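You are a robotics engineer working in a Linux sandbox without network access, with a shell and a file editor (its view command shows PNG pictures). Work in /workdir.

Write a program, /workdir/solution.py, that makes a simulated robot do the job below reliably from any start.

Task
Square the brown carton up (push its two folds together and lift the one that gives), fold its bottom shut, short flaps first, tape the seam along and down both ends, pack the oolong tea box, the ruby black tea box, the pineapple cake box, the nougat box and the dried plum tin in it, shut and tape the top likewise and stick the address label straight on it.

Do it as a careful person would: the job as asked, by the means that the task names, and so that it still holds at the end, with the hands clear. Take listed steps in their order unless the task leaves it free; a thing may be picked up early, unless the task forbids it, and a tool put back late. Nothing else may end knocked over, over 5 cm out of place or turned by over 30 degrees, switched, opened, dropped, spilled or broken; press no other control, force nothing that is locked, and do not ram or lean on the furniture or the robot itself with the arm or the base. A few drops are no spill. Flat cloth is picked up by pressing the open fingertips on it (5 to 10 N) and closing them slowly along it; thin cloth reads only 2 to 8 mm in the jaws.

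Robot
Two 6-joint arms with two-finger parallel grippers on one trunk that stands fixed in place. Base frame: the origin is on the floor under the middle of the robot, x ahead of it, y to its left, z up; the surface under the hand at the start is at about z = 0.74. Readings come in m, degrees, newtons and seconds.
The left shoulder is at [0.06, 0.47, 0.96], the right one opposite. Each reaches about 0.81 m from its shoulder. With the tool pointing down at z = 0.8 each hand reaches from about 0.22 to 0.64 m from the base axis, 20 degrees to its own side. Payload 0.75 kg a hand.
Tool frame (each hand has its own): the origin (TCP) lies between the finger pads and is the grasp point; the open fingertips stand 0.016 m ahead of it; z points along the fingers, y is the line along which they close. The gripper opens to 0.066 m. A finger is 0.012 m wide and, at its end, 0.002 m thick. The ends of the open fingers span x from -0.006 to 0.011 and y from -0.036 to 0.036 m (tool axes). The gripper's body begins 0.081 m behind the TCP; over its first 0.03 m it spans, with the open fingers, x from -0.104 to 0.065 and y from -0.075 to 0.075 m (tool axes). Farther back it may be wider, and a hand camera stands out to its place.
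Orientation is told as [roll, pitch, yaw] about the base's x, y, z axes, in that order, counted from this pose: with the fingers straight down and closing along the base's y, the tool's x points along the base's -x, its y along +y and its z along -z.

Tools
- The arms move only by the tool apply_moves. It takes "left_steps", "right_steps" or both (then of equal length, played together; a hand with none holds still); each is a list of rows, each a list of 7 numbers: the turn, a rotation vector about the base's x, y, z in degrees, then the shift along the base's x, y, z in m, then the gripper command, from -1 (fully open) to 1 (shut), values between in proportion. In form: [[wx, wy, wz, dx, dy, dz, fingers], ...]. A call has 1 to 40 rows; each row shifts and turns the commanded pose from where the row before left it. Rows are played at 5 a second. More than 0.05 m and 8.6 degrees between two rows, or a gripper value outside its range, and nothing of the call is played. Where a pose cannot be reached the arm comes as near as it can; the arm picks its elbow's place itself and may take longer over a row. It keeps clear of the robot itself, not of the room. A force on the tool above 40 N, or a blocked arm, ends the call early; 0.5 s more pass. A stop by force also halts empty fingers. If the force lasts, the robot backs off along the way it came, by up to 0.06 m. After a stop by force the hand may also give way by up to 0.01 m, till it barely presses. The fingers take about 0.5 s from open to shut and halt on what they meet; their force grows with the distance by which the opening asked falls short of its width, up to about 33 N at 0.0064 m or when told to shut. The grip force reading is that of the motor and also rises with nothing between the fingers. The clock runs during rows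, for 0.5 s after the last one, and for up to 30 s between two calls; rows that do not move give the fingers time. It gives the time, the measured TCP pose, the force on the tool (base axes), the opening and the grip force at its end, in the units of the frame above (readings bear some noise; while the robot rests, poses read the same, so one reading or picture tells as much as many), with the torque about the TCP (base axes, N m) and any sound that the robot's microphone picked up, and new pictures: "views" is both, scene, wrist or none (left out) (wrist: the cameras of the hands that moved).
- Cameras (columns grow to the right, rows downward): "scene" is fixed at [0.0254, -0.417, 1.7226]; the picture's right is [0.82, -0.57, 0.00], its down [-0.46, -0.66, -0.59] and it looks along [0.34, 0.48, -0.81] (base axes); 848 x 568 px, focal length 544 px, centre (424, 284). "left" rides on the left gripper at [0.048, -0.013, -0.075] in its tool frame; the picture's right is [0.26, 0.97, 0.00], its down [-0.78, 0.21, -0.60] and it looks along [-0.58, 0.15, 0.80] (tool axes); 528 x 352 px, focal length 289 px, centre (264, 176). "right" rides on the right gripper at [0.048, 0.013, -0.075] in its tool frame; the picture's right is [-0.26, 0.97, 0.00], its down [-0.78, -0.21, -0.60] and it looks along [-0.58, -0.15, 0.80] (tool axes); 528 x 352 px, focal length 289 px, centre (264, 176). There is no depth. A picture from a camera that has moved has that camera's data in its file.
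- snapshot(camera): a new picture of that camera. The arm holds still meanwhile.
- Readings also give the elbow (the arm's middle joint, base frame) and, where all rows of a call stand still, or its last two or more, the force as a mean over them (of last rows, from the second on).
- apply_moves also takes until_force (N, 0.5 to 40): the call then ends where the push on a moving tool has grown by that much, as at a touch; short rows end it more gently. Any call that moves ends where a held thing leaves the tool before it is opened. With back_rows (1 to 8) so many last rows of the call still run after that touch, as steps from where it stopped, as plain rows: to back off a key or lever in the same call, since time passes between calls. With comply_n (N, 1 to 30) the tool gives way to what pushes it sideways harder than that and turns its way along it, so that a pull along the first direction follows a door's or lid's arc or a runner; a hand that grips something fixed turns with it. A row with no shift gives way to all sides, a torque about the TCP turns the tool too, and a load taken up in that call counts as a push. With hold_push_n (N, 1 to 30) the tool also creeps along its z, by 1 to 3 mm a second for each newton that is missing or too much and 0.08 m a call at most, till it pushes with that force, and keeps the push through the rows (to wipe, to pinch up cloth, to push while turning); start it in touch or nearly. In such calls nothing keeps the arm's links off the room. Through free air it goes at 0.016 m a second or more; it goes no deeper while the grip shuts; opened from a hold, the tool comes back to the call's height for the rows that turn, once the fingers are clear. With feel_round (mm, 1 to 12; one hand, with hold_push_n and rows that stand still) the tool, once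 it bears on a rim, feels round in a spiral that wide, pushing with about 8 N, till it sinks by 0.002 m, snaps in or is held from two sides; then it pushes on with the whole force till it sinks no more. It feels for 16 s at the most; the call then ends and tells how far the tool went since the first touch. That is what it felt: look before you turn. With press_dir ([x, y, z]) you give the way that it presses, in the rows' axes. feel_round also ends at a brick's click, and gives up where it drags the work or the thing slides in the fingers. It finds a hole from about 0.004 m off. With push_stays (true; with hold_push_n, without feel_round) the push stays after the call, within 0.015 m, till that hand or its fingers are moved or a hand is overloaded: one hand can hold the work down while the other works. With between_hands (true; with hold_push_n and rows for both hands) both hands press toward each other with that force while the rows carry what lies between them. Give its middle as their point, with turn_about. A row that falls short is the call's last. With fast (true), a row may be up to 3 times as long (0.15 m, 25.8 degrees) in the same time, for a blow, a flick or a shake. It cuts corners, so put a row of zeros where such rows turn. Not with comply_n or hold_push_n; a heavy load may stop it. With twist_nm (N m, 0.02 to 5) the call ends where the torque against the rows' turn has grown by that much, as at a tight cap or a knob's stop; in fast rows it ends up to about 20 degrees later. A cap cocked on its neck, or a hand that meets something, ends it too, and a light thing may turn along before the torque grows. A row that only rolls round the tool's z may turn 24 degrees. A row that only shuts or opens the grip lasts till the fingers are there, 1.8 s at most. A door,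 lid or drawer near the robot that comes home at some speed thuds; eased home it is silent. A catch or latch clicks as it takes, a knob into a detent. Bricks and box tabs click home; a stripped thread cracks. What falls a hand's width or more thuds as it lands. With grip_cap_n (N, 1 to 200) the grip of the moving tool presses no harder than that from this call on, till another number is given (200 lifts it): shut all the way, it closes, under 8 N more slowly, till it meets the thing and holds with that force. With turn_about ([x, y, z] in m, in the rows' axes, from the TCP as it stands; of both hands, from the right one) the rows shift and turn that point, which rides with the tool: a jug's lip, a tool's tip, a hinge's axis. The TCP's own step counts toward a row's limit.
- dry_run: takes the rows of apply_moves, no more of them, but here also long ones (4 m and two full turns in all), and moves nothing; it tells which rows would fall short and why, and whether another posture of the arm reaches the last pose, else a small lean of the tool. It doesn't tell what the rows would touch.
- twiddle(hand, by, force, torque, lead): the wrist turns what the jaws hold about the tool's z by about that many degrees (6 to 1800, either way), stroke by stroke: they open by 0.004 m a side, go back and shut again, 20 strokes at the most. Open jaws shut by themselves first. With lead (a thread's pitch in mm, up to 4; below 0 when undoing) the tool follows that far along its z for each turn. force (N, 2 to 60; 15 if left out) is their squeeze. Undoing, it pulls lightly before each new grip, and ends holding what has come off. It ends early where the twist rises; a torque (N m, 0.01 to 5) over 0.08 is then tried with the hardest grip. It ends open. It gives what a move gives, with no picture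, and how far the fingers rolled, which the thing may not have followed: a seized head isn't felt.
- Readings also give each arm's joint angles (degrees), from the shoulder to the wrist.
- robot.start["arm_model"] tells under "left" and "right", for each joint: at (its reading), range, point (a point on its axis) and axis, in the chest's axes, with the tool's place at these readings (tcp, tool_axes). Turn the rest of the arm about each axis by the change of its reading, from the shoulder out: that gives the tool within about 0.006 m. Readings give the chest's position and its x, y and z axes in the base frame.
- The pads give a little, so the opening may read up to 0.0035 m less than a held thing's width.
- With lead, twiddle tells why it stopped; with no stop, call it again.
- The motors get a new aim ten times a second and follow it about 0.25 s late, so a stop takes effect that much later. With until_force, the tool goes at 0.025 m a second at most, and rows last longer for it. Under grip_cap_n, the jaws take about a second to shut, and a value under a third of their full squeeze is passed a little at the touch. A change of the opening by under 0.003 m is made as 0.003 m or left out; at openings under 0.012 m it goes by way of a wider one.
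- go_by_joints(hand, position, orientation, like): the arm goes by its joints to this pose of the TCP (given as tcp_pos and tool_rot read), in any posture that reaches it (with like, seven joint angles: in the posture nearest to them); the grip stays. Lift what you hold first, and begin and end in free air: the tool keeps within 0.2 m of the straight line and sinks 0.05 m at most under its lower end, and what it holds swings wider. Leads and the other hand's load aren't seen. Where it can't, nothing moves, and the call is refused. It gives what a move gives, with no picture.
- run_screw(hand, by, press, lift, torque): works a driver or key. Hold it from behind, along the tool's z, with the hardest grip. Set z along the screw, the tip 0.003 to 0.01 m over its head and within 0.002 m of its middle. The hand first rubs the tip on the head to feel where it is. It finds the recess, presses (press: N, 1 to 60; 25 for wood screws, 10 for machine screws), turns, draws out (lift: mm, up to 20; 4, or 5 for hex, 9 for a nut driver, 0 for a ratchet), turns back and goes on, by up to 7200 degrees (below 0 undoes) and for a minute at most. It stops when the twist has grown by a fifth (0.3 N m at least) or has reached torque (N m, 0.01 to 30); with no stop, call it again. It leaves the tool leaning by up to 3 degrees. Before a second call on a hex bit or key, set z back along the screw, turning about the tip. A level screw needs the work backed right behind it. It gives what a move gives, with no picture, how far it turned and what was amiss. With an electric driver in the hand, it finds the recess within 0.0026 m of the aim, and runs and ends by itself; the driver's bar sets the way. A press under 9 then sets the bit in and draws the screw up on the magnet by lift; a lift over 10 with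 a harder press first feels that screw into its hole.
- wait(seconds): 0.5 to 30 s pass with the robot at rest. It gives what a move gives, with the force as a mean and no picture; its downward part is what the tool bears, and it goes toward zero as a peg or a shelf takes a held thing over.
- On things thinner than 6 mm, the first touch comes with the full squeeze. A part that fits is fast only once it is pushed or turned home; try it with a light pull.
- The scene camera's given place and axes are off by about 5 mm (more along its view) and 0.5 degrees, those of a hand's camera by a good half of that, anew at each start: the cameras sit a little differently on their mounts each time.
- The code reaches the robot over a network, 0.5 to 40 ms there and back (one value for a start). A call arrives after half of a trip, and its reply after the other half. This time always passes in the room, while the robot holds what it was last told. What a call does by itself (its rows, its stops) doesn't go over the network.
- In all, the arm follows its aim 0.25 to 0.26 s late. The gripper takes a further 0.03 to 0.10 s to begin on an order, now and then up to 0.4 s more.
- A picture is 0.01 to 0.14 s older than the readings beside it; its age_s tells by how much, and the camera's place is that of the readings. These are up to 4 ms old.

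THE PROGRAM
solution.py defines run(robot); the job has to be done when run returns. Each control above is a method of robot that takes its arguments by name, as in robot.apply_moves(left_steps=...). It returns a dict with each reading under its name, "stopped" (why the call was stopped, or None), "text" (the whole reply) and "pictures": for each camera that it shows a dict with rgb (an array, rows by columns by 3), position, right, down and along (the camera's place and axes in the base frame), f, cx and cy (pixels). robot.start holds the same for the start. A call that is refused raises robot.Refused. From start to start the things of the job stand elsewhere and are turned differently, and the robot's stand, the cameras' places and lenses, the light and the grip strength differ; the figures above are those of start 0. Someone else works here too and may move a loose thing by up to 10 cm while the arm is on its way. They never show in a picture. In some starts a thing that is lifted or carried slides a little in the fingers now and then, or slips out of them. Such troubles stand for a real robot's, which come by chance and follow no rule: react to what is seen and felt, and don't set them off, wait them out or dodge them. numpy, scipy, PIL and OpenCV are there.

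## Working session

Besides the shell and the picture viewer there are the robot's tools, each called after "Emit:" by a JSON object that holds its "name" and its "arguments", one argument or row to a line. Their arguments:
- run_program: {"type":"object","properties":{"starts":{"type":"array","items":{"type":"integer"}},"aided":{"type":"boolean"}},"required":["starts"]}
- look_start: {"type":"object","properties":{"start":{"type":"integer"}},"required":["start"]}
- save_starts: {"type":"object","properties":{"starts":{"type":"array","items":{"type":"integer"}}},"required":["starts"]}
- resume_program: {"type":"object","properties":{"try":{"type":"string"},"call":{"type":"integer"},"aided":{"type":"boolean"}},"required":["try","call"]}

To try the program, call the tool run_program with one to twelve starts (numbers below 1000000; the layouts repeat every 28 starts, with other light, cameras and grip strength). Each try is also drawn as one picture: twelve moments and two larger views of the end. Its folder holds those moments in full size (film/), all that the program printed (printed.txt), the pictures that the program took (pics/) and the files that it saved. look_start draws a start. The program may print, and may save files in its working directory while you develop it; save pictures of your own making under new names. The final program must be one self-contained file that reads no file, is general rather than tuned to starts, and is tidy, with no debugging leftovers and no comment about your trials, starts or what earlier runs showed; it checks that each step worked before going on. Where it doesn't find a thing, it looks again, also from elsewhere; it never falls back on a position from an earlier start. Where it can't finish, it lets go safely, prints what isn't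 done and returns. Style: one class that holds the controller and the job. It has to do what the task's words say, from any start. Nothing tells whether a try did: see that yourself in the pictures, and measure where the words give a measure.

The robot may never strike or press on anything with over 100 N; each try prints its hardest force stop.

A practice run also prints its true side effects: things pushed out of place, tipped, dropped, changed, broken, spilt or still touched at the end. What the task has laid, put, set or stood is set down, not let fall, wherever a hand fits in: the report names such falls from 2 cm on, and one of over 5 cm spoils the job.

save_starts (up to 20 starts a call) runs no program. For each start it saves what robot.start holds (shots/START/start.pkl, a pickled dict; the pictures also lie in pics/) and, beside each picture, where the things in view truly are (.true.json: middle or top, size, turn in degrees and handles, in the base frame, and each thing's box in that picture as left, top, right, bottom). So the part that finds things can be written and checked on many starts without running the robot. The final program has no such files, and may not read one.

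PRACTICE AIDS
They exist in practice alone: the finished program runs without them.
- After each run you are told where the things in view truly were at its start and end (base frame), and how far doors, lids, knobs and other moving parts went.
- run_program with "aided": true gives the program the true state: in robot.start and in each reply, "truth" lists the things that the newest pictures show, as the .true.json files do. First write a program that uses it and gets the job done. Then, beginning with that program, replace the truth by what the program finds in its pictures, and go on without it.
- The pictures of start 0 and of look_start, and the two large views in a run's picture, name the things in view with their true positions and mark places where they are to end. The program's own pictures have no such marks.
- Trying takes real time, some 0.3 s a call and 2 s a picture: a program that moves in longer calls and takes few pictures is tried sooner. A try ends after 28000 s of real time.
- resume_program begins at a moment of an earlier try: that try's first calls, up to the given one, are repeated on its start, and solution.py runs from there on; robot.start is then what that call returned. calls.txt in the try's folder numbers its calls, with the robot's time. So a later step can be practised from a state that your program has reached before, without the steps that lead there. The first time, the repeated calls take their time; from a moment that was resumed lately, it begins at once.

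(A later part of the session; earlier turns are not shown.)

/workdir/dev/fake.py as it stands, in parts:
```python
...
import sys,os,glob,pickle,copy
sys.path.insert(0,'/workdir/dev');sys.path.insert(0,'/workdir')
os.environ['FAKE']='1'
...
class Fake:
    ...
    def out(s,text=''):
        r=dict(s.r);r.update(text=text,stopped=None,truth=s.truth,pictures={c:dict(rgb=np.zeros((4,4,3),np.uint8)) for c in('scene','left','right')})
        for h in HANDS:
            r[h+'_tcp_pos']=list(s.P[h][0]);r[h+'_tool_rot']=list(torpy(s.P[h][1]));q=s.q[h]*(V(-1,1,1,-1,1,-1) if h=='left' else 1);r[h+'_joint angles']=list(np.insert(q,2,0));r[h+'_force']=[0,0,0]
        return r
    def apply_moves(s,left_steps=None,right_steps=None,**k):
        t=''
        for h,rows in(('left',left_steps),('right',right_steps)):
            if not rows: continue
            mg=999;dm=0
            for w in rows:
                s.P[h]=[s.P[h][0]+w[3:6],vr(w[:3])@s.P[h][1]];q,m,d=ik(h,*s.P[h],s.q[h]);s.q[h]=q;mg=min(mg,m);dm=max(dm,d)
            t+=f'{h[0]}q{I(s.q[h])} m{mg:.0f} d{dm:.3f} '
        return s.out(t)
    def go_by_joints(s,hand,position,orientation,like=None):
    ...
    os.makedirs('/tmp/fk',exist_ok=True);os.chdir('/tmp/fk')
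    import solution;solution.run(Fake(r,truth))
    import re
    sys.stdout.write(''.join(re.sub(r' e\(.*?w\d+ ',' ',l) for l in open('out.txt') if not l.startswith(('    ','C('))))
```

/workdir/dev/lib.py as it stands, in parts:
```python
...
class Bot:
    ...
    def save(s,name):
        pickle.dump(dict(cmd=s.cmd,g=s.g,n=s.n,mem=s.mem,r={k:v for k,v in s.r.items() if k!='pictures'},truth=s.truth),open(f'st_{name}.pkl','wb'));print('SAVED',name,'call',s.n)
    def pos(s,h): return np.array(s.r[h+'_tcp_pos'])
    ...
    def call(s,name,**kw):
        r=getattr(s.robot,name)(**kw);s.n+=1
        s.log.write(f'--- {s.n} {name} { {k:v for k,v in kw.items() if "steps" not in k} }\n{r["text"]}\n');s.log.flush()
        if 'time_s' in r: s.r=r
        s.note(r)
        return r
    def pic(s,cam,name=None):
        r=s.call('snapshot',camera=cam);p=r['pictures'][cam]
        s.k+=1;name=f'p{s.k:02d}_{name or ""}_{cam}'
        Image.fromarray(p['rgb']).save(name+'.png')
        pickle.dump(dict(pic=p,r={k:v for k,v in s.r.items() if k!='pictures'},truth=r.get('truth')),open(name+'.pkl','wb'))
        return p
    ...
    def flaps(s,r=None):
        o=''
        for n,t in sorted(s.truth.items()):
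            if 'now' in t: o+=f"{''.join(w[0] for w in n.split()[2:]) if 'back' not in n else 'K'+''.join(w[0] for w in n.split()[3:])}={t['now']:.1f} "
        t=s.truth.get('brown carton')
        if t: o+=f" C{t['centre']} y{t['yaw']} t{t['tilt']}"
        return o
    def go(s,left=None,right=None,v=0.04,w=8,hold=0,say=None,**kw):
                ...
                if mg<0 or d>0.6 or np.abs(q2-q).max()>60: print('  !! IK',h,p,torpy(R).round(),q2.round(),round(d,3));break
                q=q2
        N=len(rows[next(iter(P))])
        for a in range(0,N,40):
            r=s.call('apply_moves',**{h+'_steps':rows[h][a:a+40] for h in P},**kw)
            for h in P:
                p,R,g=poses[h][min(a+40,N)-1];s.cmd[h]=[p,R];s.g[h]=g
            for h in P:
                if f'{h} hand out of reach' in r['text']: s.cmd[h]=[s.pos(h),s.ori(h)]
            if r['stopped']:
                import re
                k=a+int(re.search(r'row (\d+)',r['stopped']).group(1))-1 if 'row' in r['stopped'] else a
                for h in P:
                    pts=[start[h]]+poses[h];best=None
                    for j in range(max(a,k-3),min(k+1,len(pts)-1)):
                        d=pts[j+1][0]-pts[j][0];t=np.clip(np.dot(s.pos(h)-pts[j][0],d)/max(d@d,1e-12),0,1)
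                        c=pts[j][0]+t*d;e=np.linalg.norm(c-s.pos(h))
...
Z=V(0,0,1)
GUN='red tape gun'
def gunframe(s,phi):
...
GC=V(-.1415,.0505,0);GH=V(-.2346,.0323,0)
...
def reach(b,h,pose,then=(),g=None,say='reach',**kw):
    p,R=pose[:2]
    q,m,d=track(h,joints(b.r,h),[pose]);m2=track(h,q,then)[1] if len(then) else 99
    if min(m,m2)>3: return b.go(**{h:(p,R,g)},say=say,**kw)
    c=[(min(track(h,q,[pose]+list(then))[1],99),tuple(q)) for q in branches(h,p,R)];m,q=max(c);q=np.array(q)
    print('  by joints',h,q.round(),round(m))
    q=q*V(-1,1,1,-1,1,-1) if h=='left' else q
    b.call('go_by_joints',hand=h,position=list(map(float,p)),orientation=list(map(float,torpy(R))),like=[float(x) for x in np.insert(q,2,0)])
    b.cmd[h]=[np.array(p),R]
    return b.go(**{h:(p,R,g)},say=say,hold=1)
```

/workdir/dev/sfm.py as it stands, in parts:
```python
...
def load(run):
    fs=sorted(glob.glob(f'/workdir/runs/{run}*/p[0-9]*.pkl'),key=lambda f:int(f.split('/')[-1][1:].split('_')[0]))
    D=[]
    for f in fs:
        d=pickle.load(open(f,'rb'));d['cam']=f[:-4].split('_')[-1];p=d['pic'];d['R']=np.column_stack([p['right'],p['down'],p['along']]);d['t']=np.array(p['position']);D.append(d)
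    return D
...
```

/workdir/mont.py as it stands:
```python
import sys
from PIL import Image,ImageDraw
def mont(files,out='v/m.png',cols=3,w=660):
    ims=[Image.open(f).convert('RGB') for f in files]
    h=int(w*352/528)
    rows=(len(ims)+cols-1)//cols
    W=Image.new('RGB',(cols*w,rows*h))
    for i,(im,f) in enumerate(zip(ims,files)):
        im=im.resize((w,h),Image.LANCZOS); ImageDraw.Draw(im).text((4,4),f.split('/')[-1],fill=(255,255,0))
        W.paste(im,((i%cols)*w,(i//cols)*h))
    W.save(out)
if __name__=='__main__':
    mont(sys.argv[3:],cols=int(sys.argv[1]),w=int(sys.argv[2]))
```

```bash
mkdir -p /workdir/src; cd /workdir; cat > src/a_head.py <<'E'
"""Erects a flat carton, tapes its bottom, packs it, tapes its top and labels it."""
import re

import cv2
import numpy as np
from scipy.optimize import least_squares
from scipy.spatial.transform import Rotation

HANDS = ("left", "right")
SIDE = {"left": 1, "right": -1}
X, Y, Z = np.eye(3)
TABLE = 0.74

# Arm: link lengths, joint ranges, and the lag of its soft joints (degrees).
UPPER_ARM = np.array([0.06, 0.0, 0.3])
FOREARM = 0.3
HAND = 0.1998
STRETCH = 0.597
LOW = np.array([-175.0, -104, 2, -175, -105, -175])
HIGH = np.array([175.0, 70, 178, 175, 126, 175])
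FRICTION = np.array([0.22, 0.43, 0.50, 0.32, 0.25, 0.27])
FRICTION_PER_NM = np.array([0, 0.085, 0, 0, 0, 0])
SAG_PER_NM = np.array([0, 0.17, 0.09, 0.53, 0.47, 0])
OPEN = 0.066


class Trouble(Exception):
    """A step did not work out."""


def vec(*values):
    return np.array(values, float)


def unit(v):
    v = np.asarray(v, float)
    return v / np.linalg.norm(v, axis=-1, keepdims=True)


def sin(degrees):
    return np.sin(np.radians(degrees))


def cos(degrees):
    return np.cos(np.radians(degrees))


def wrap(degrees, period=360):
    return (degrees + period / 2) % period - period / 2


def pose(position=(0, 0, 0), axes=None):
    T = np.eye(4)
    T[:3, 3] = position
    if axes is not None:
        T[:3, :3] = axes
    return T


def shift(x=0.0, y=0.0, z=0.0):
    return pose((x, y, z))


def turn(axis, degrees):
    x, y, z = axis
    K = np.array([[0, -z, y], [z, 0, -x], [-y, x, 0]])
    return pose(axes=np.eye(3) + sin(degrees) * K + (1 - cos(degrees)) * K @ K)


def turn_about(point, axis, degrees):
    return pose(point) @ turn(axis, degrees) @ pose(-np.asarray(point))


def inverse(T):
    return pose(-T[:3, :3].T @ T[:3, 3], T[:3, :3].T)


def apply(T, points):
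    return np.asarray(points, float) @ T[:3, :3].T + T[:3, 3]


def yaw_of(T):
    return np.degrees(np.arctan2(T[1, 0], T[0, 0]))


def difference(A, B):
    """Turn (rotation vector, degrees) and shift that lead from pose A to pose B."""
    rotation = Rotation.from_matrix(B[:3, :3] @ A[:3, :3].T).as_rotvec(degrees=True)
    return np.r_[rotation, B[:3, 3] - A[:3, 3]]


def advanced(A, step):
    return pose(A[:3, 3] + step[3:], Rotation.from_rotvec(step[:3], degrees=True).as_matrix() @ A[:3, :3])


def tool(point, along, camera, depth=0.0):
    """Hand pose with the fingers pointing `along`, the camera's side toward `camera`,
    and the point `depth` ahead of the TCP at `point`."""
    z = unit(along)
    y = unit(np.cross(z, camera))
    return pose(np.asarray(point) - depth * z, np.column_stack([np.cross(y, z), y, z]))


def tip(point, along, camera):
    return tool(point, along, camera, 0.016)


DOWN = tool((0, 0, 0), -Z, -X)


def links(hand, q):
    """TCP pose, and each joint's axis and a point on it."""
    shoulder = shift(0.06, 0.47 * SIDE[hand], 0.96) @ turn(Z, q[0])
    elbow = shoulder @ turn(Y, q[1]) @ pose(UPPER_ARM) @ turn(Y, q[2])
    wrist = elbow @ shift(z=FOREARM) @ turn(Z, q[3])
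    tcp = wrist @ turn(Y, q[4]) @ turn(Z, q[5]) @ shift(z=HAND)
    axes = np.array([Z, shoulder[:3, 1], shoulder[:3, 1], elbow[:3, 2], wrist[:3, 1], tcp[:3, 2]])
    return tcp, axes, np.array([T[:3, 3] for T in (shoulder, shoulder, elbow, wrist, wrist, wrist)])


def forward(hand, q):
    return links(hand, q)[0]


def postures(hand, T):
    """The two wrist postures for a TCP pose, and how much nearer it is than full stretch."""
    w = T[:3, 3] - HAND * T[:3, 2] - (0.06, 0.47 * SIDE[hand], 0.96)
    upper = np.linalg.norm(UPPER_ARM)
    crank = np.degrees(np.arctan2(UPPER_ARM[0], UPPER_ARM[2]))
    bend = np.degrees(np.arccos(np.clip((w @ w - upper ** 2 - FOREARM ** 2) / (2 * upper * FOREARM), -1, 1)))
    lift = np.degrees(np.arctan2(np.hypot(w[0], w[1]), w[2])
                      - np.arctan2(FOREARM * sin(bend), upper + FOREARM * cos(bend)))
    arm = [np.degrees(np.arctan2(w[1], w[0])), lift - crank, bend + crank]
    M = inverse(turn(Z, arm[0]) @ turn(Y, lift + bend)) @ T
    a, b, c = np.degrees([np.arctan2(M[1, 2], M[0, 2]), np.arccos(np.clip(M[2, 2], -1, 1)),
                          np.arctan2(M[2, 1], -M[2, 0])])
    return [vec(*arm, a, b, c), vec(*arm, wrap(a + 180), -b, wrap(c + 180))], STRETCH - np.linalg.norm(w)


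def follow(hand, q, path):
    """Joint angles along closely spaced poses, and the least room that the joints keep (degrees)."""
    angles, room = [], 90.0
    for T in path:
        options, slack = postures(hand, T)
        q = min((q + wrap(o - q) for o in options), key=lambda o: np.abs(o - q).sum())
        room = min(room, (q - LOW).min(), (HIGH - q).min(), slack * 1000)
        angles.append(q)
    return angles, room


def subdivide(start, goals, step=0.02, angle=5.0):
    path = []
    for goal in goals:
        d = difference(start, goal)
        n = int(max(np.linalg.norm(d[:3]) / angle, np.linalg.norm(d[3:]) / step)) + 1
        path += [advanced(start, d * k / n) for k in range(1, n + 1)]
        start = goal
    return path


def gravity_torques(hand, q):
    tcp, axes, points = links(hand, q)
    masses = [(1, (points[1] + points[2]) / 2, 0.8), (2, (points[2] + points[3]) / 2, 0.8),
              (4, apply(tcp, (0, 0, -0.16)), 0.4), (5, apply(tcp, (-0.012, 0, -0.105)), 0.6)]
    return sum((np.cross(at - points, -9.8 * kg * Z) * axes).sum(1) * (np.arange(6) <= last)
               for last, at, kg in masses)


E
cat > src/c_ctl.py <<'E'
class Job:
    """The controller and the job. Poses are true ones; the joints' zero errors are taken out here."""

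    def __init__(self, robot):
        self.robot = robot
        self.reading = robot.start
        self.zero = {hand: np.zeros(6) for hand in HANDS}
        self.trim = {hand: np.zeros(6) for hand in HANDS}
        self.heading = {hand: np.zeros(6) for hand in HANDS}
        self.opening = {hand: OPEN for hand in HANDS}
        self.sent = {hand: self.read_pose(hand) for hand in HANDS}
        self.plan = {hand: self.joints(hand) for hand in HANDS}

    # ------------------------------------------------------------------ motion

    def call(self, name, **arguments):
        reply = getattr(self.robot, name)(**arguments)
        if "time_s" in reply:
            self.reading = reply
        return reply

    @staticmethod
    def joint_signs(hand):
        return vec(-1, 1, 1, -1, 1, -1) if hand == "left" else np.ones(6)

    def read_pose(self, hand):
        rotation = Rotation.from_euler("xyz", self.reading[hand + "_tool_rot"], degrees=True)
        return pose(self.reading[hand + "_tcp_pos"], rotation.as_matrix() @ DOWN[:3, :3])

    def joints(self, hand):
        rough = np.delete(self.reading[hand + "_joint angles"], 2) * self.joint_signs(hand)
        fine = follow(hand, rough, [self.read_pose(hand)])[0][0]
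        return (fine if np.abs(fine - rough).max() < 1 else rough) + self.zero[hand]

    def where(self, hand):
        return forward(hand, self.joints(hand))

    def aim(self, hand):
        return forward(hand, self.plan[hand])

    def width(self, hand):
        return self.reading[hand + "_gripper_width"]

    def command(self, hand, q, previous):
        """The pose to ask for so that the soft, rubbing joints come to rest at the angles q."""
        moving = np.abs(q - previous) > 0.01
        self.heading[hand] = np.where(moving, np.sign(q - previous), self.heading[hand])
        torque = gravity_torques(hand, q)
        lead = self.heading[hand] * (FRICTION + FRICTION_PER_NM * np.abs(torque)) - SAG_PER_NM * torque
        return forward(hand, q - self.zero[hand] + lead + self.trim[hand])

    def move(self, left=None, right=None, speed=0.12, spin=30.0, dwell=0, **options):
        """Takes the hands through their poses in step. Returns why it stopped, or None."""
        goals = {hand: [g] if isinstance(g, np.ndarray) else list(g)
                 for hand, g in zip(HANDS, (left, right)) if g is not None}
        paths = {hand: [self.aim(hand)] for hand in goals}
        for leg in range(max(map(len, goals.values()))):
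            starts = {hand: path[-1] for hand, path in paths.items()}
            steps = {hand: difference(starts[hand], g[min(leg, len(g) - 1)]) for hand, g in goals.items()}
            seconds = max(max(np.linalg.norm(s[:3]) / spin, np.linalg.norm(s[3:]) / speed) for s in steps.values())
            n = int(5 * seconds) + 1
            for hand, path in paths.items():
                path += [advanced(starts[hand], steps[hand] * k / n) for k in range(1, n + 1)]
        angles = {}
        for hand, path in paths.items():
            angles[hand], room = follow(hand, self.plan[hand], path[1:])
            if room < -3:
                raise Trouble(f"the {hand} hand cannot reach")
            angles[hand] += angles[hand][-1:] * dwell
        return self.play(angles, **options)

    def play(self, angles, **options):
        """Plays joint angles as rows, splitting what is too long for one row."""
        marks = {hand: [(self.sent[hand], self.plan[hand])] for hand in angles}
        for row in zip(*angles.values()):
            row = dict(zip(angles, row))
            starts = {hand: marks[hand][-1] for hand in row}
            steps = {hand: difference(starts[hand][0], self.command(hand, q, starts[hand][1]))
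                     for hand, q in row.items()}
            n = 1 + int(max(max(np.linalg.norm(s[:3]) / 8.4, np.linalg.norm(s[3:]) / 0.049) for s in steps.values()))
            for hand, q in row.items():
                marks[hand] += [(advanced(starts[hand][0], steps[hand] * k / n), q) for k in range(1, n + 1)]
        for first in range(0, len(next(iter(marks.values()))) - 1, 40):
            parts = {hand: m[first:first + 41] for hand, m in marks.items()}
            rows = {hand + "_steps": [[*difference(a[0], b[0]).tolist(), 1 - 2 * self.opening[hand] / OPEN]
                                      for a, b in zip(part, part[1:])] for hand, part in parts.items()}
            reply = self.call("apply_moves", **rows, **options)
            short = [hand for hand in parts if f"{hand} hand out of reach" in reply["text"]]
            for hand, part in parts.items():
                self.sent[hand], self.plan[hand] = part[-1]
                if reply["stopped"] or hand in short:
                    self.rejoin(hand, [mark[0] for mark in part], reply["stopped"] or "")
            if reply["stopped"] or short:
                return reply["stopped"] or "out of reach"
        return None

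    def rejoin(self, hand, commands, why):
        """After a call that ended early, takes up the pose that the robot now holds as its command."""
        self.plan[hand] = self.joints(hand)
        self.sent[hand] = self.read_pose(hand)
        row = re.search(r"row (\d+)", why)
        if row and "row's line" in why:
            last = min(int(row.group(1)), len(commands) - 1)
            line = subdivide(commands[max(last - 3, 0)], commands[max(last - 2, 1):last + 1], 0.0005)
            self.sent[hand] = min(line, key=lambda T: np.linalg.norm(T[:3, 3] - self.sent[hand][:3, 3]))

    def settle(self, *hands, within=0.002):
        """Trims the commands until hands in free air rest where they are meant to."""
        for _ in range(3):
            off = [hand for hand in hands if np.linalg.norm(difference(self.where(hand), self.aim(hand))[3:]) > within]
            if not off:
                return
            for hand in off:
                error = np.clip(self.plan[hand] - self.joints(hand), -2, 2)
                lagging = (error * self.heading[hand] >= 0) | (np.abs(error) < 0.1)
                self.trim[hand] = self.trim[hand] + np.where(lagging, error, 0.5 * error)
                self.heading[hand] = np.where(lagging, self.heading[hand], np.sign(error))
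            self.play({hand: [self.plan[hand]] for hand in off})

    def jaws(self, left=None, right=None, **options):
        openings = {hand: o for hand, o in zip(HANDS, (left, right)) if o is not None}
        self.opening.update(openings)
        self.play({hand: [self.plan[hand]] * 3 for hand in openings}, **options)

    def swing(self, hand, q):
        """Goes by the joints to the angles q."""
        self.trim[hand] = np.zeros(6)
        goal = self.command(hand, q, self.plan[hand])
        euler = Rotation.from_matrix(goal[:3, :3] @ DOWN[:3, :3].T).as_euler("xyz", degrees=True)
        self.call("go_by_joints", hand=hand, position=goal[:3, 3].tolist(), orientation=euler.tolist(),
                  like=np.insert(q * self.joint_signs(hand), 2, 0).tolist())
        self.sent[hand], self.plan[hand] = goal, q

E
cat > build.sh <<'E'
#!/bin/bash
cd /workdir; cat $(ls src/*.py | sort) > dev/built.py
E
chmod +x build.sh; ./build.sh
cat > dev/dev.py <<'E'
import sys,os,pickle,time
sys.path.insert(0,'/workdir/dev')
from built import *
from PIL import Image
np.set_printoptions(precision=4,suppress=True,linewidth=200)
_out=[]
def log(*a):
    if not _out: _out.append(open('out.txt','w'))
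    _out[0].write(' '.join(map(str,a))+'\n');_out[0].flush()
def I(a): return '('+','.join(str(int(round(x))) for x in a)+')'
FAKE=bool(os.environ.get('FAKE'))
GUN='red tape gun';GC=vec(-.1415,.0505,0);GH=vec(-.2346,.0323,0)
class Dev(Job):
    def __init__(s,robot,state=None):
        s.n=0;s.k=0;s.truth={};s.say=None;s.verbose=True
        super().__init__(robot)
        if state:
            d=pickle.load(open(state if '/' in state else f'/workdir/runs/{state}.pkl','rb'));s.__dict__.update(d['job']);s.k=0
        s.lg=open('log.txt','w');s.note(robot.start)
    def note(s,r):
        if r.get('truth'): s.truth={**s.truth,**{t['name']:t for t in r['truth']}};s.fresh={t['name'] for t in r['truth']}
    def save(s,name):
        j={k:v for k,v in s.__dict__.items() if k not in('robot','lg','reading')}
        pickle.dump(dict(job=j,n=s.n,r={k:v for k,v in s.reading.items() if k!='pictures'},truth=s.truth),open(f'st_{name}.pkl','wb'));log('SAVED',name,'call',s.n)
    def call(s,name,**kw):
        r=super().call(name,**kw);s.n+=1;s.note(r)
        s.lg.write(f'--- {s.n} {name} { {k:v for k,v in kw.items() if "steps" not in k} }\n{r["text"]}\n');s.lg.flush()
        ex=[l for l in r['text'].split('\n') if 'stopped' in l or 'out of reach' in l or 'sound' in l or 'heard' in l]
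        if ex: log(f'  [{s.n}] !!',' | '.join(ex).replace("the force on the tool changed by as much as was asked; the commanded pose now lies on the row's line, as far along as the tool got",'TOUCH')[:220])
        return r
    def st(s,tag='',hands=HANDS):
        o=f'[{s.n}] {s.reading["time_s"]:.0f}s {tag} '
        for h in hands:
            d=difference(s.aim(h),s.where(h));o+=f"{h[0]}:{I(s.where(h)[:3,3]*1000)} "+(f"q{I(s.plan[h])} m{follow(h,s.plan[h],[s.aim(h)])[1]:.0f} " if FAKE else f"e{I(d[3:]*1000)} r{I(d[:3])} F{I(s.reading[h+'_force'])} w{s.width(h)*1000:.0f} ")
        log(o)
    def go(s,tag=None,**kw):
        r=s.move(**kw)
        if tag is not None: s.st(tag,[h for h in HANDS if kw.get(h) is not None])
        return r
    def pic(s,cam,name=''):
        r=s.call('snapshot',camera=cam);p=r['pictures'][cam];s.k+=1;name=f'p{s.k:02d}_{name}_{cam}'
        Image.fromarray(p['rgb']).save(name+'.png')
        pickle.dump(dict(pic=p,r={k:v for k,v in s.reading.items() if k!='pictures'},truth=r.get('truth'),zero=s.zero),open(name+'.pkl','wb'))
        return p
    def see(s,tag='',pic=False,cam='scene'):
        s.pic(cam) if pic else s.call('snapshot',camera=cam)
        if FAKE: return
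        o=''
        for n,t in sorted(s.truth.items()):
            if 'now' in t and n in s.fresh and('wall' not in n or abs(t['now']-90)>2.5) and (abs(t['now'])>3): o+=f"{''.join(w[0] for w in n.replace('back','K').split()[2:])}={t['now']:.0f} "
        t=s.truth.get('brown carton')
        if t and 'brown carton' in s.fresh: o+=f"C{I(vec(*t['centre'])*1000)} y{t['yaw']:.0f} t{t['tilt']}"
        log('     ',tag,o,s.gunsay() if getattr(s,'armed',0) else '')
    def box(s):
        """frame at the table under the standing carton's middle; x toward its back wall"""
        t=s.truth['brown carton'];B=turn(Z,t['yaw']+90);c=vec(*t['centre'])+.0768*B[:3,0]
        return shift(c[0],c[1],0)@B
    def gunpose(s,h='right'):
        t=s.truth[GUN];c=vec(*t['centre']);hd=vec(*t['handles'][0]);T=s.where(h)
        G0=(T@s.gin)[:3,:3] if getattr(s,'gin',None) is not None else np.column_stack([T[:3,2],T[:3,1],-T[:3,0]])
        vr=lambda w:Rotation.from_rotvec(w,degrees=True).as_matrix()
        def f(w):
            G=vr(w)@G0;e=wrap(np.degrees(np.arctan2(G[1,0],G[0,0]))-t['yaw'])
            return np.r_[(G@(GC-GH)-(c-hd))/.0005,(np.degrees(np.arccos(np.clip(G[2,2],-1,1)))-t['tilt'])/.4,e*np.hypot(G[0,0],G[1,0])/.4*(abs(G[2,0])<.9),w/8]
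        G=vr(least_squares(f,np.zeros(3)).x)@G0;G=pose((c-G@GC+hd-G@GH)/2,G);s.gin=inverse(T)@G
        return G
    def gunsay(s):
        if FAKE or GUN not in s.fresh: return 'no gun'
        G=s.gunpose();Gi=s.gin;B=getattr(s,'B',np.eye(4));L=inverse(B)@G
        return f"GUN {I(L[:3,3]*1000)} phi={np.degrees(np.arctan2(-L[2,0],L[1,0])):.0f} bank={np.degrees(np.arcsin(L[2,2])):.0f} skew={np.degrees(np.arcsin(-L[1,2])):.0f} | b={np.degrees(np.arctan2(-Gi[0,0],Gi[2,0])):.0f} p={np.degrees(np.arcsin(Gi[1,0])):.1f} in{I(Gi[:3,3]*1000)}"
    def reach(s,h,goal,then=(),tag='reach'):
        if follow(h,s.plan[h],subdivide(s.aim(h),[goal,*then]))[1]>5: return s.go(tag,**{h:goal})
        q=max(postures(h,goal)[0],key=lambda q:follow(h,q,subdivide(goal,[goal,*then]))[1]);s.swing(h,q);s.st(tag+' by joints',[h])
def gunframe(p,phi):
    """gun pose in a carton frame for travel toward -y"""
    return pose(p,np.column_stack([vec(0,cos(phi),-sin(phi)),vec(0,sin(phi),cos(phi)),X]))
E
python3 - <<'E'
s=open('/workdir/dev/fake.py').read()
s=s.replace("s.out(t)","s.out('')").replace("re.sub(r' e\\(.*?w\\d+ ',' ',l)","l")
s=s.replace("import solution;solution.run(Fake(r,truth))\n    import re","import solution\n    try: solution.run(Fake(r,truth))\n    except Exception:\n        import traceback;traceback.print_exc(limit=-4)")
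open('/workdir/dev/fake.py','w').write(s)
import sys;sys.path.insert(0,'/workdir/dev')
from dev import *
import lib
d=pickle.load(open('/workdir/runs/034_start0/st_long.pkl','rb'))
zero={'left':vec(-0.76,-0.39,0.06,0.21,-1.79,0.08),'right':vec(-1.39,-0.41,0.22,2.05,0.57,-1.05)}
job=dict(n=d['n'],zero=zero,sent={h:pose(*d['cmd'][h]) for h in HANDS},plan={h:lib.joints(d['r'],h)+zero[h] for h in HANDS},opening={h:(1-d['g'][h])/2*OPEN for h in HANDS},armed=1,gin=pose(d['mem']['P_in'],d['mem']['G_in']),truth=d['truth'])
pickle.dump(dict(job=job),open('/workdir/runs/034_start0/conv.pkl','wb'))
E
cat > solution.py <<'E'
import sys; sys.path.insert(0,'/workdir/dev')
from dev import *
def run(robot):
    b=Dev(robot,'034_start0/conv');b.see();B=b.B=b.box();H=.916
    at=lambda z:B@tip((0,.06,z),(0,-cos(28),-sin(28)),-Z)
    b.go('up',left=shift(0,.03,.06)@b.aim('left'));b.opening['left']=OPEN
    b.reach('left',at(1.0),[at(.9)]);b.settle('left');b.st('settled');b.pic('left')
    for z in (.96,.94,.92,.905):
        b.go(f'z{z}',left=at(z),speed=.03);b.see()
    b.see(pic=True);b.save('held')
    G=lambda y,z,phi:B@gunframe((0,y,z),phi)@inverse(b.gin)
    b.go('over',right=[G(-.22,.98,70),G(-.1,.98,50),G(0,.965,50)]);b.settle('right');b.see(pic=True);b.pic('right')
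    b.go('over',right=G(0,.945,50),speed=.03);b.see()
    b.go('touch',right=G(0,.925,50),speed=.03);b.see();b.save('touch')
    A=G(0,.915,50)
    for i in range(4):
        b.go('roll',right=B@shift(y=-.03*i)@inverse(B)@A,speed=.025);b.see(pic=i>0)
    b.pic('left');b.pic('right');b.save('rolled')
E
python3 dev/fake.py 034 210
```

```text
left (-1,-2,109,-32,66,59) (0,0,0) 0.0
left (-16,-6,108,-27,71,48) (0,0,0) 0.0
left (-72,1,109,76,59,100) (0,0,0) 0.0
left (-22,6,86,19,80,86) (0,0,0) 0.0
left (-43,-9,108,15,71,-11) (0,0,0) 0.0
left (-36,19,64,25,91,79) (0,0,0) 0.0
left (-17,6,79,-8,96,48) (0,0,0) 0.0
left (-52,10,91,-9,58,-50) (0,0,0) 0.0
left (-47,12,101,46,43,41) (0,0,0) 0.0
left (-39,-8,121,54,47,33) (0,0,0) 0.0
left (-71,15,121,100,78,33) (0,0,0) 0.0
left (-10,-17,102,-5,89,48) (0,0,0) 0.0
left (-50,27,85,41,99,-4) (0,0,0) 0.0
left (-42,20,77,15,61,32) (0,0,0) 0.0
left (-13,0,113,-36,64,40) (0,0,0) 0.0
left (-31,21,69,25,96,68) (0,0,0) 0.0
left (14,-19,121,-46,86,27) (0,0,0) 0.0
left (-66,4,114,61,68,3) (0,0,0) 0.0
left (-67,15,94,43,76,-4) (0,0,0) 0.0
left (-73,21,86,81,78,106) (0,0,0) 0.0
left (-43,-12,131,58,23,35) (0,0,0) 0.0
left (-69,11,104,72,80,27) (0,0,0) 0.0
left (-70,17,95,62,89,14) (0,0,0) 0.0
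left (-26,-3,100,-29,70,-13) (0,0,0) 0.0
left (-42,25,62,4,79,-53) (0,0,0) 0.0
left (-20,-20,130,-85,44,-43) (0,0,0) 0.0
left (-51,14,76,1,80,-47) (0,0,0) 0.0
left (-42,-16,122,36,57,13) (0,0,0) 0.0
left (-69,7,113,72,80,28) (0,0,0) 0.0
left (-72,4,113,83,61,46) (0,0,0) 0.0
left (-27,-4,136,134,40,23) (0,0,0) 0.0
left (-66,4,107,59,71,21) (0,0,0) 0.0
left (-42,2,99,31,64,20) (0,0,0) 0.0
left (-65,5,91,57,77,103) (0,0,0) 0.0
left (-78,9,96,81,87,109) (0,0,0) 0.0
left (-39,-4,104,44,77,46) (0,0,0) 0.0
left (-69,21,95,55,92,8) (0,0,0) 0.0
left (-44,26,73,49,93,29) (0,0,0) 0.0
left (-16,-24,129,-11,50,53) (0,0,0) 0.0
left (18,-11,129,-60,67,14) (0,0,0) 0.0
left (-3,-3,108,-64,63,-61) (0,0,0) 0.0
left (-22,17,103,-80,50,-71) (0,0,0) 0.0
left (-65,-1,122,-82,-20,-36) (0,0,0) 0.0
left (-5,17,106,-86,83,-38) (0,0,0) 0.0
right (40,20,63,28,88,-3) (0,0,0) 0.0
right (38,0,97,33,66,-4) (0,0,0) 0.0
right (30,-27,112,-30,61,-64) (0,0,0) 0.0
right (3,30,47,40,114,-43) (0,0,0) 0.0
right (32,17,80,20,66,-79) (0,0,0) 0.0
right (-4,-6,127,67,83,-29) (0,0,0) 0.0
right (41,16,93,71,32,39) (0,0,0) 0.0
right (0,7,101,53,98,-46) (0,0,0) 0.0
right (20,28,59,55,98,13) (0,0,0) 0.0
right (33,12,86,64,33,97) (0,0,0) 0.0
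right (59,7,91,-23,26,130) (0,0,0) 0.0
right (5,-17,116,60,34,143) (0,0,0) 0.0
right (34,11,89,59,55,11) (0,0,0) 0.0
right (50,-22,119,-49,62,-38) (0,0,0) 0.0
right (65,15,97,-77,52,-18) (0,0,0) 0.0
right (46,-13,132,-43,34,-45) (0,0,0) 0.0
right (60,1,111,-40,33,-37) (0,0,0) 0.0
right (34,-7,90,1,73,-66) (0,0,0) 0.0
right (34,1,89,8,73,-70) (0,0,0) 0.0
right (62,-24,119,-43,46,-56) (0,0,0) 0.0
right (14,-13,131,-93,-17,-20) (0,0,0) 0.0
right (7,-23,142,-107,-30,-2) (0,0,0) 0.0
right (12,4,114,-126,-26,20) (0,0,0) 0.0
right (12,-8,123,-100,-18,-18) (0,0,0) 0.0
right (59,-18,138,-78,37,-24) (0,0,0) 0.0
right (60,-34,148,-73,37,-18) (0,0,0) 0.0
right (44,7,80,-4,82,-4) (0,0,0) 0.0
right (8,8,129,113,72,-2) (0,0,0) 0.0
right (18,-21,137,66,47,-19) (0,0,0) 0.0
right (-3,6,107,56,95,-36) (0,0,0) 0.0
right (55,32,48,-7,83,12) (0,0,0) 0.0
right (52,21,59,-20,85,-72) (0,0,0) 0.0
right (26,5,102,36,64,-63) (0,0,0) 0.0
right (20,2,97,63,75,-2) (0,0,0) 0.0
right (14,-8,115,57,68,-3) (0,0,0) 0.0
right (23,29,84,66,81,-26) (0,0,0) 0.0
right (16,6,112,67,75,-30) (0,0,0) 0.0
right (29,13,84,18,85,-20) (0,0,0) 0.0
right (14,22,90,78,84,4) (0,0,0) 0.0
right (21,18,70,37,79,12) (0,0,0) 0.0
right (22,34,56,59,99,-8) (0,0,0) 0.0
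right (5,7,73,23,90,-90) (0,0,0) 0.0
right (50,39,43,-9,92,15) (0,0,0) 0.0
right (50,-4,106,23,38,61) (0,0,0) 0.0Traceback (most recent call last):
  File "/workdir/dev/fake.py", line 38, in <module>
    try: solution.run(Fake(r,truth))
         ~~~~~~~~~~~~^^^^^^^^^^^^^^^
  File "/workdir/solution.py", line 4, in run
    b=Dev(robot,'034_start0/conv');b.see();B=b.B=b.box();H=.916
  File "/workdir/dev/dev.py", line 18, in __init__
    d=pickle.load(open(state if '/' in state else f'/workdir/runs/{state}.pkl','rb'));s.__dict__.update(d['job']);s.k=0
                  ~~~~^^^^^^^^^^^^^^^^^^^^^^^^^^^^^^^^^^^^^^^^^^^^^^^^^^^^^^^^^^^^^^
FileNotFoundError: [Errno 2] No such file or directory: '034_start0/conv'
```

```bash
cd /workdir && ls && ls runs | tail -15 && cat dev/dev.py && cat dev/fake.py && cat build.sh && cat last.sh
```

```text
build.sh
crop.py
dev
last.sh
mont.py
pics
runs
shots
show.sh
solution.py
src
start0
v
022_start0
023_start0
024_start0
025_start0
026_start0
027_start0
028_start0
029_start0
030_start0
031_start0
032_start0
033_start0
034_start0
035_start0
036_start0
import sys,os,pickle,time
sys.path.insert(0,'/workdir/dev')
from built import *
from PIL import Image
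np.set_printoptions(precision=4,suppress=True,linewidth=200)
_out=[]
def log(*a):
    if not _out: _out.append(open('out.txt','w'))
    _out[0].write(' '.join(map(str,a))+'\n');_out[0].flush()
def I(a): return '('+','.join(str(int(round(x))) for x in a)+')'
FAKE=bool(os.environ.get('FAKE'))
GUN='red tape gun';GC=vec(-.1415,.0505,0);GH=vec(-.2346,.0323,0)
class Dev(Job):
    def __init__(s,robot,state=None):
        s.n=0;s.k=0;s.truth={};s.say=None;s.verbose=True
        super().__init__(robot)
        if state:
            d=pickle.load(open(state if '/' in state else f'/workdir/runs/{state}.pkl','rb'));s.__dict__.update(d['job']);s.k=0
        s.lg=open('log.txt','w');s.note(robot.start)
    def note(s,r):
        if r.get('truth'): s.truth={**s.truth,**{t['name']:t for t in r['truth']}};s.fresh={t['name'] for t in r['truth']}
    def save(s,name):
        j={k:v for k,v in s.__dict__.items() if k not in('robot','lg','reading')}
        pickle.dump(dict(job=j,n=s.n,r={k:v for k,v in s.reading.items() if k!='pictures'},truth=s.truth),open(f'st_{name}.pkl','wb'));log('SAVED',name,'call',s.n)
    def call(s,name,**kw):
        r=super().call(name,**kw);s.n+=1;s.note(r)
        s.lg.write(f'--- {s.n} {name} { {k:v for k,v in kw.items() if "steps" not in k} }\n{r["text"]}\n');s.lg.flush()
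        ex=[l for l in r['text'].split('\n') if 'stopped' in l or 'out of reach' in l or 'sound' in l or 'heard' in l]
        if ex: log(f'  [{s.n}] !!',' | '.join(ex).replace("the force on the tool changed by as much as was asked; the commanded pose now lies on the row's line, as far along as the tool got",'TOUCH')[:220])
        return r
    def st(s,tag='',hands=HANDS):
        o=f'[{s.n}] {s.reading["time_s"]:.0f}s {tag} '
        for h in hands:
            d=difference(s.aim(h),s.where(h));o+=f"{h[0]}:{I(s.where(h)[:3,3]*1000)} "+(f"q{I(s.plan[h])} m{follow(h,s.plan[h],[s.aim(h)])[1]:.0f} " if FAKE else f"e{I(d[3:]*1000)} r{I(d[:3])} F{I(s.reading[h+'_force'])} w{s.width(h)*1000:.0f} ")
        log(o)
    def go(s,tag=None,**kw):
        r=s.move(**kw)
        if tag is not None: s.st(tag,[h for h in HANDS if kw.get(h) is not None])
        return r
    def pic(s,cam,name=''):
        r=s.call('snapshot',camera=cam);p=r['pictures'][cam];s.k+=1;name=f'p{s.k:02d}_{name}_{cam}'
        Image.fromarray(p['rgb']).save(name+'.png')
        pickle.dump(dict(pic=p,r={k:v for k,v in s.reading.items() if k!='pictures'},truth=r.get('truth'),zero=s.zero),open(name+'.pkl','wb'))
        return p
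    def see(s,tag='',pic=False,cam='scene'):
        s.pic(cam) if pic else s.call('snapshot',camera=cam)
        if FAKE: return
        o=''
        for n,t in sorted(s.truth.items()):
            if 'now' in t and n in s.fresh and('wall' not in n or abs(t['now']-90)>2.5) and (abs(t['now'])>3): o+=f"{''.join(w[0] for w in n.replace('back','K').split()[2:])}={t['now']:.0f} "
        t=s.truth.get('brown carton')
        if t and 'brown carton' in s.fresh: o+=f"C{I(vec(*t['centre'])*1000)} y{t['yaw']:.0f} t{t['tilt']}"
        log('     ',tag,o,s.gunsay() if getattr(s,'armed',0) else '')
    def box(s):
        """frame at the table under the standing carton's middle; x toward its back wall"""
        t=s.truth['brown carton'];B=turn(Z,t['yaw']+90);c=vec(*t['centre'])+.0768*B[:3,0]
        return shift(c[0],c[1],0)@B
    def gunpose(s,h='right'):
        t=s.truth[GUN];c=vec(*t['centre']);hd=vec(*t['handles'][0]);T=s.where(h)
        G0=(T@s.gin)[:3,:3] if getattr(s,'gin',None) is not None else np.column_stack([T[:3,2],T[:3,1],-T[:3,0]])
        vr=lambda w:Rotation.from_rotvec(w,degrees=True).as_matrix()
        def f(w):
            G=vr(w)@G0;e=wrap(np.degrees(np.arctan2(G[1,0],G[0,0]))-t['yaw'])
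            return np.r_[(G@(GC-GH)-(c-hd))/.0005,(np.degrees(np.arccos(np.clip(G[2,2],-1,1)))-t['tilt'])/.4,e*np.hypot(G[0,0],G[1,0])/.4*(abs(G[2,0])<.9),w/8]
        G=vr(least_squares(f,np.zeros(3)).x)@G0;G=pose((c-G@GC+hd-G@GH)/2,G);s.gin=inverse(T)@G
        return G
    def gunsay(s):
        if FAKE or GUN not in s.fresh: return 'no gun'
        G=s.gunpose();Gi=s.gin;B=getattr(s,'B',np.eye(4));L=inverse(B)@G
        return f"GUN {I(L[:3,3]*1000)} phi={np.degrees(np.arctan2(-L[2,0],L[1,0])):.0f} bank={np.degrees(np.arcsin(L[2,2])):.0f} skew={np.degrees(np.arcsin(-L[1,2])):.0f} | b={np.degrees(np.arctan2(-Gi[0,0],Gi[2,0])):.0f} p={np.degrees(np.arcsin(Gi[1,0])):.1f} in{I(Gi[:3,3]*1000)}"
    def reach(s,h,goal,then=(),tag='reach'):
        if follow(h,s.plan[h],subdivide(s.aim(h),[goal,*then]))[1]>5: return s.go(tag,**{h:goal})
        q=max(postures(h,goal)[0],key=lambda q:follow(h,q,subdivide(goal,[goal,*then]))[1]);s.swing(h,q);s.st(tag+' by joints',[h])
def gunframe(p,phi):
    """gun pose in a carton frame for travel toward -y"""
    return pose(p,np.column_stack([vec(0,cos(phi),-sin(phi)),vec(0,sin(phi),cos(phi)),X]))
"""offline stand-in: python3 dev/fake.py RUN CALL  (follows rows exactly, reports joint limits)"""
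import sys,os,glob,pickle,copy
sys.path.insert(0,'/workdir/dev');sys.path.insert(0,'/workdir')
os.environ['FAKE']='1'
import lib
from lib import *
class Fake:
    class Refused(Exception): pass
    def __init__(s,r,truth):
        s.r=dict(r);s.truth=truth;s.q={h:joints(r,h) for h in HANDS};s.P={h:[np.array(r[h+'_tcp_pos']),rpy(r[h+'_tool_rot'])] for h in HANDS};s.start=s.out()
    def out(s,text=''):
        r=dict(s.r);r.update(text=text,stopped=None,truth=s.truth,pictures={c:dict(rgb=np.zeros((4,4,3),np.uint8)) for c in('scene','left','right')})
        for h in HANDS:
            r[h+'_tcp_pos']=list(s.P[h][0]);r[h+'_tool_rot']=list(torpy(s.P[h][1]));q=s.q[h]*(V(-1,1,1,-1,1,-1) if h=='left' else 1);r[h+'_joint angles']=list(np.insert(q,2,0));r[h+'_force']=[0,0,0]
        return r
    def apply_moves(s,left_steps=None,right_steps=None,**k):
        t=''
        for h,rows in(('left',left_steps),('right',right_steps)):
            if not rows: continue
            mg=999;dm=0
            for w in rows:
                s.P[h]=[s.P[h][0]+w[3:6],vr(w[:3])@s.P[h][1]];q,m,d=ik(h,*s.P[h],s.q[h]);s.q[h]=q;mg=min(mg,m);dm=max(dm,d)
            t+=f'{h[0]}q{I(s.q[h])} m{mg:.0f} d{dm:.3f} '
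        return s.out('')
    def go_by_joints(s,hand,position,orientation,like=None):
        s.P[hand]=[np.array(position),rpy(orientation)];s.q[hand]=ik(hand,*s.P[hand],joints({hand+'_joint angles':like},hand) if like else s.q[hand])[0];return s.out()
    def snapshot(s,**k): return s.out()
    def wait(s,**k): return s.out()
if __name__=='__main__':
    d=glob.glob(f'/workdir/runs/{sys.argv[1]}*')[0];n=int(sys.argv[2])
    st=[x for x in (pickle.load(open(f,'rb')) for f in glob.glob(d+'/st_*.pkl')) if x['n']==n and 'r' in x]
    if st: r,truth=st[0]['r'],list(st[0]['truth'].values())
    else:
        r=[x for x in pickle.load(open(d+'/hist.pkl','rb')) if x['n']<=n][-1]['r']
        truth=[x for x in (pickle.load(open(f,'rb')) for f in sorted(glob.glob(d+'/p[0-9]*scene.pkl'))) if x['r']['time_s']<=r['time_s']+1][-1]['truth']
    os.makedirs('/tmp/fk',exist_ok=True);os.chdir('/tmp/fk')
    import solution
    try: solution.run(Fake(r,truth))
    except Exception:
        import traceback;traceback.print_exc(limit=-4)
    sys.stdout.write(''.join(l for l in open('out.txt') if not l.startswith(('    ','C('))))
#!/bin/bash
cd /workdir; cat $(ls src/*.py | sort) > dev/built.py
#!/bin/bash
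# usage: last.sh cols w  -> print + montage of newest run
cd /workdir; rm -f v/m.png; d=$(ls -d runs/* | tail -1); echo $d; cut -c1-${CW:-250} $d/out.txt $d/printed.txt | sed 's/the force on the tool changed by as much.*/TOUCH/'; ls $d/p[0-9]*.png >/dev/null 2>&1 && python3 mont.py ${1:-3} ${2:-500} $d/p[0-9]*.png
```

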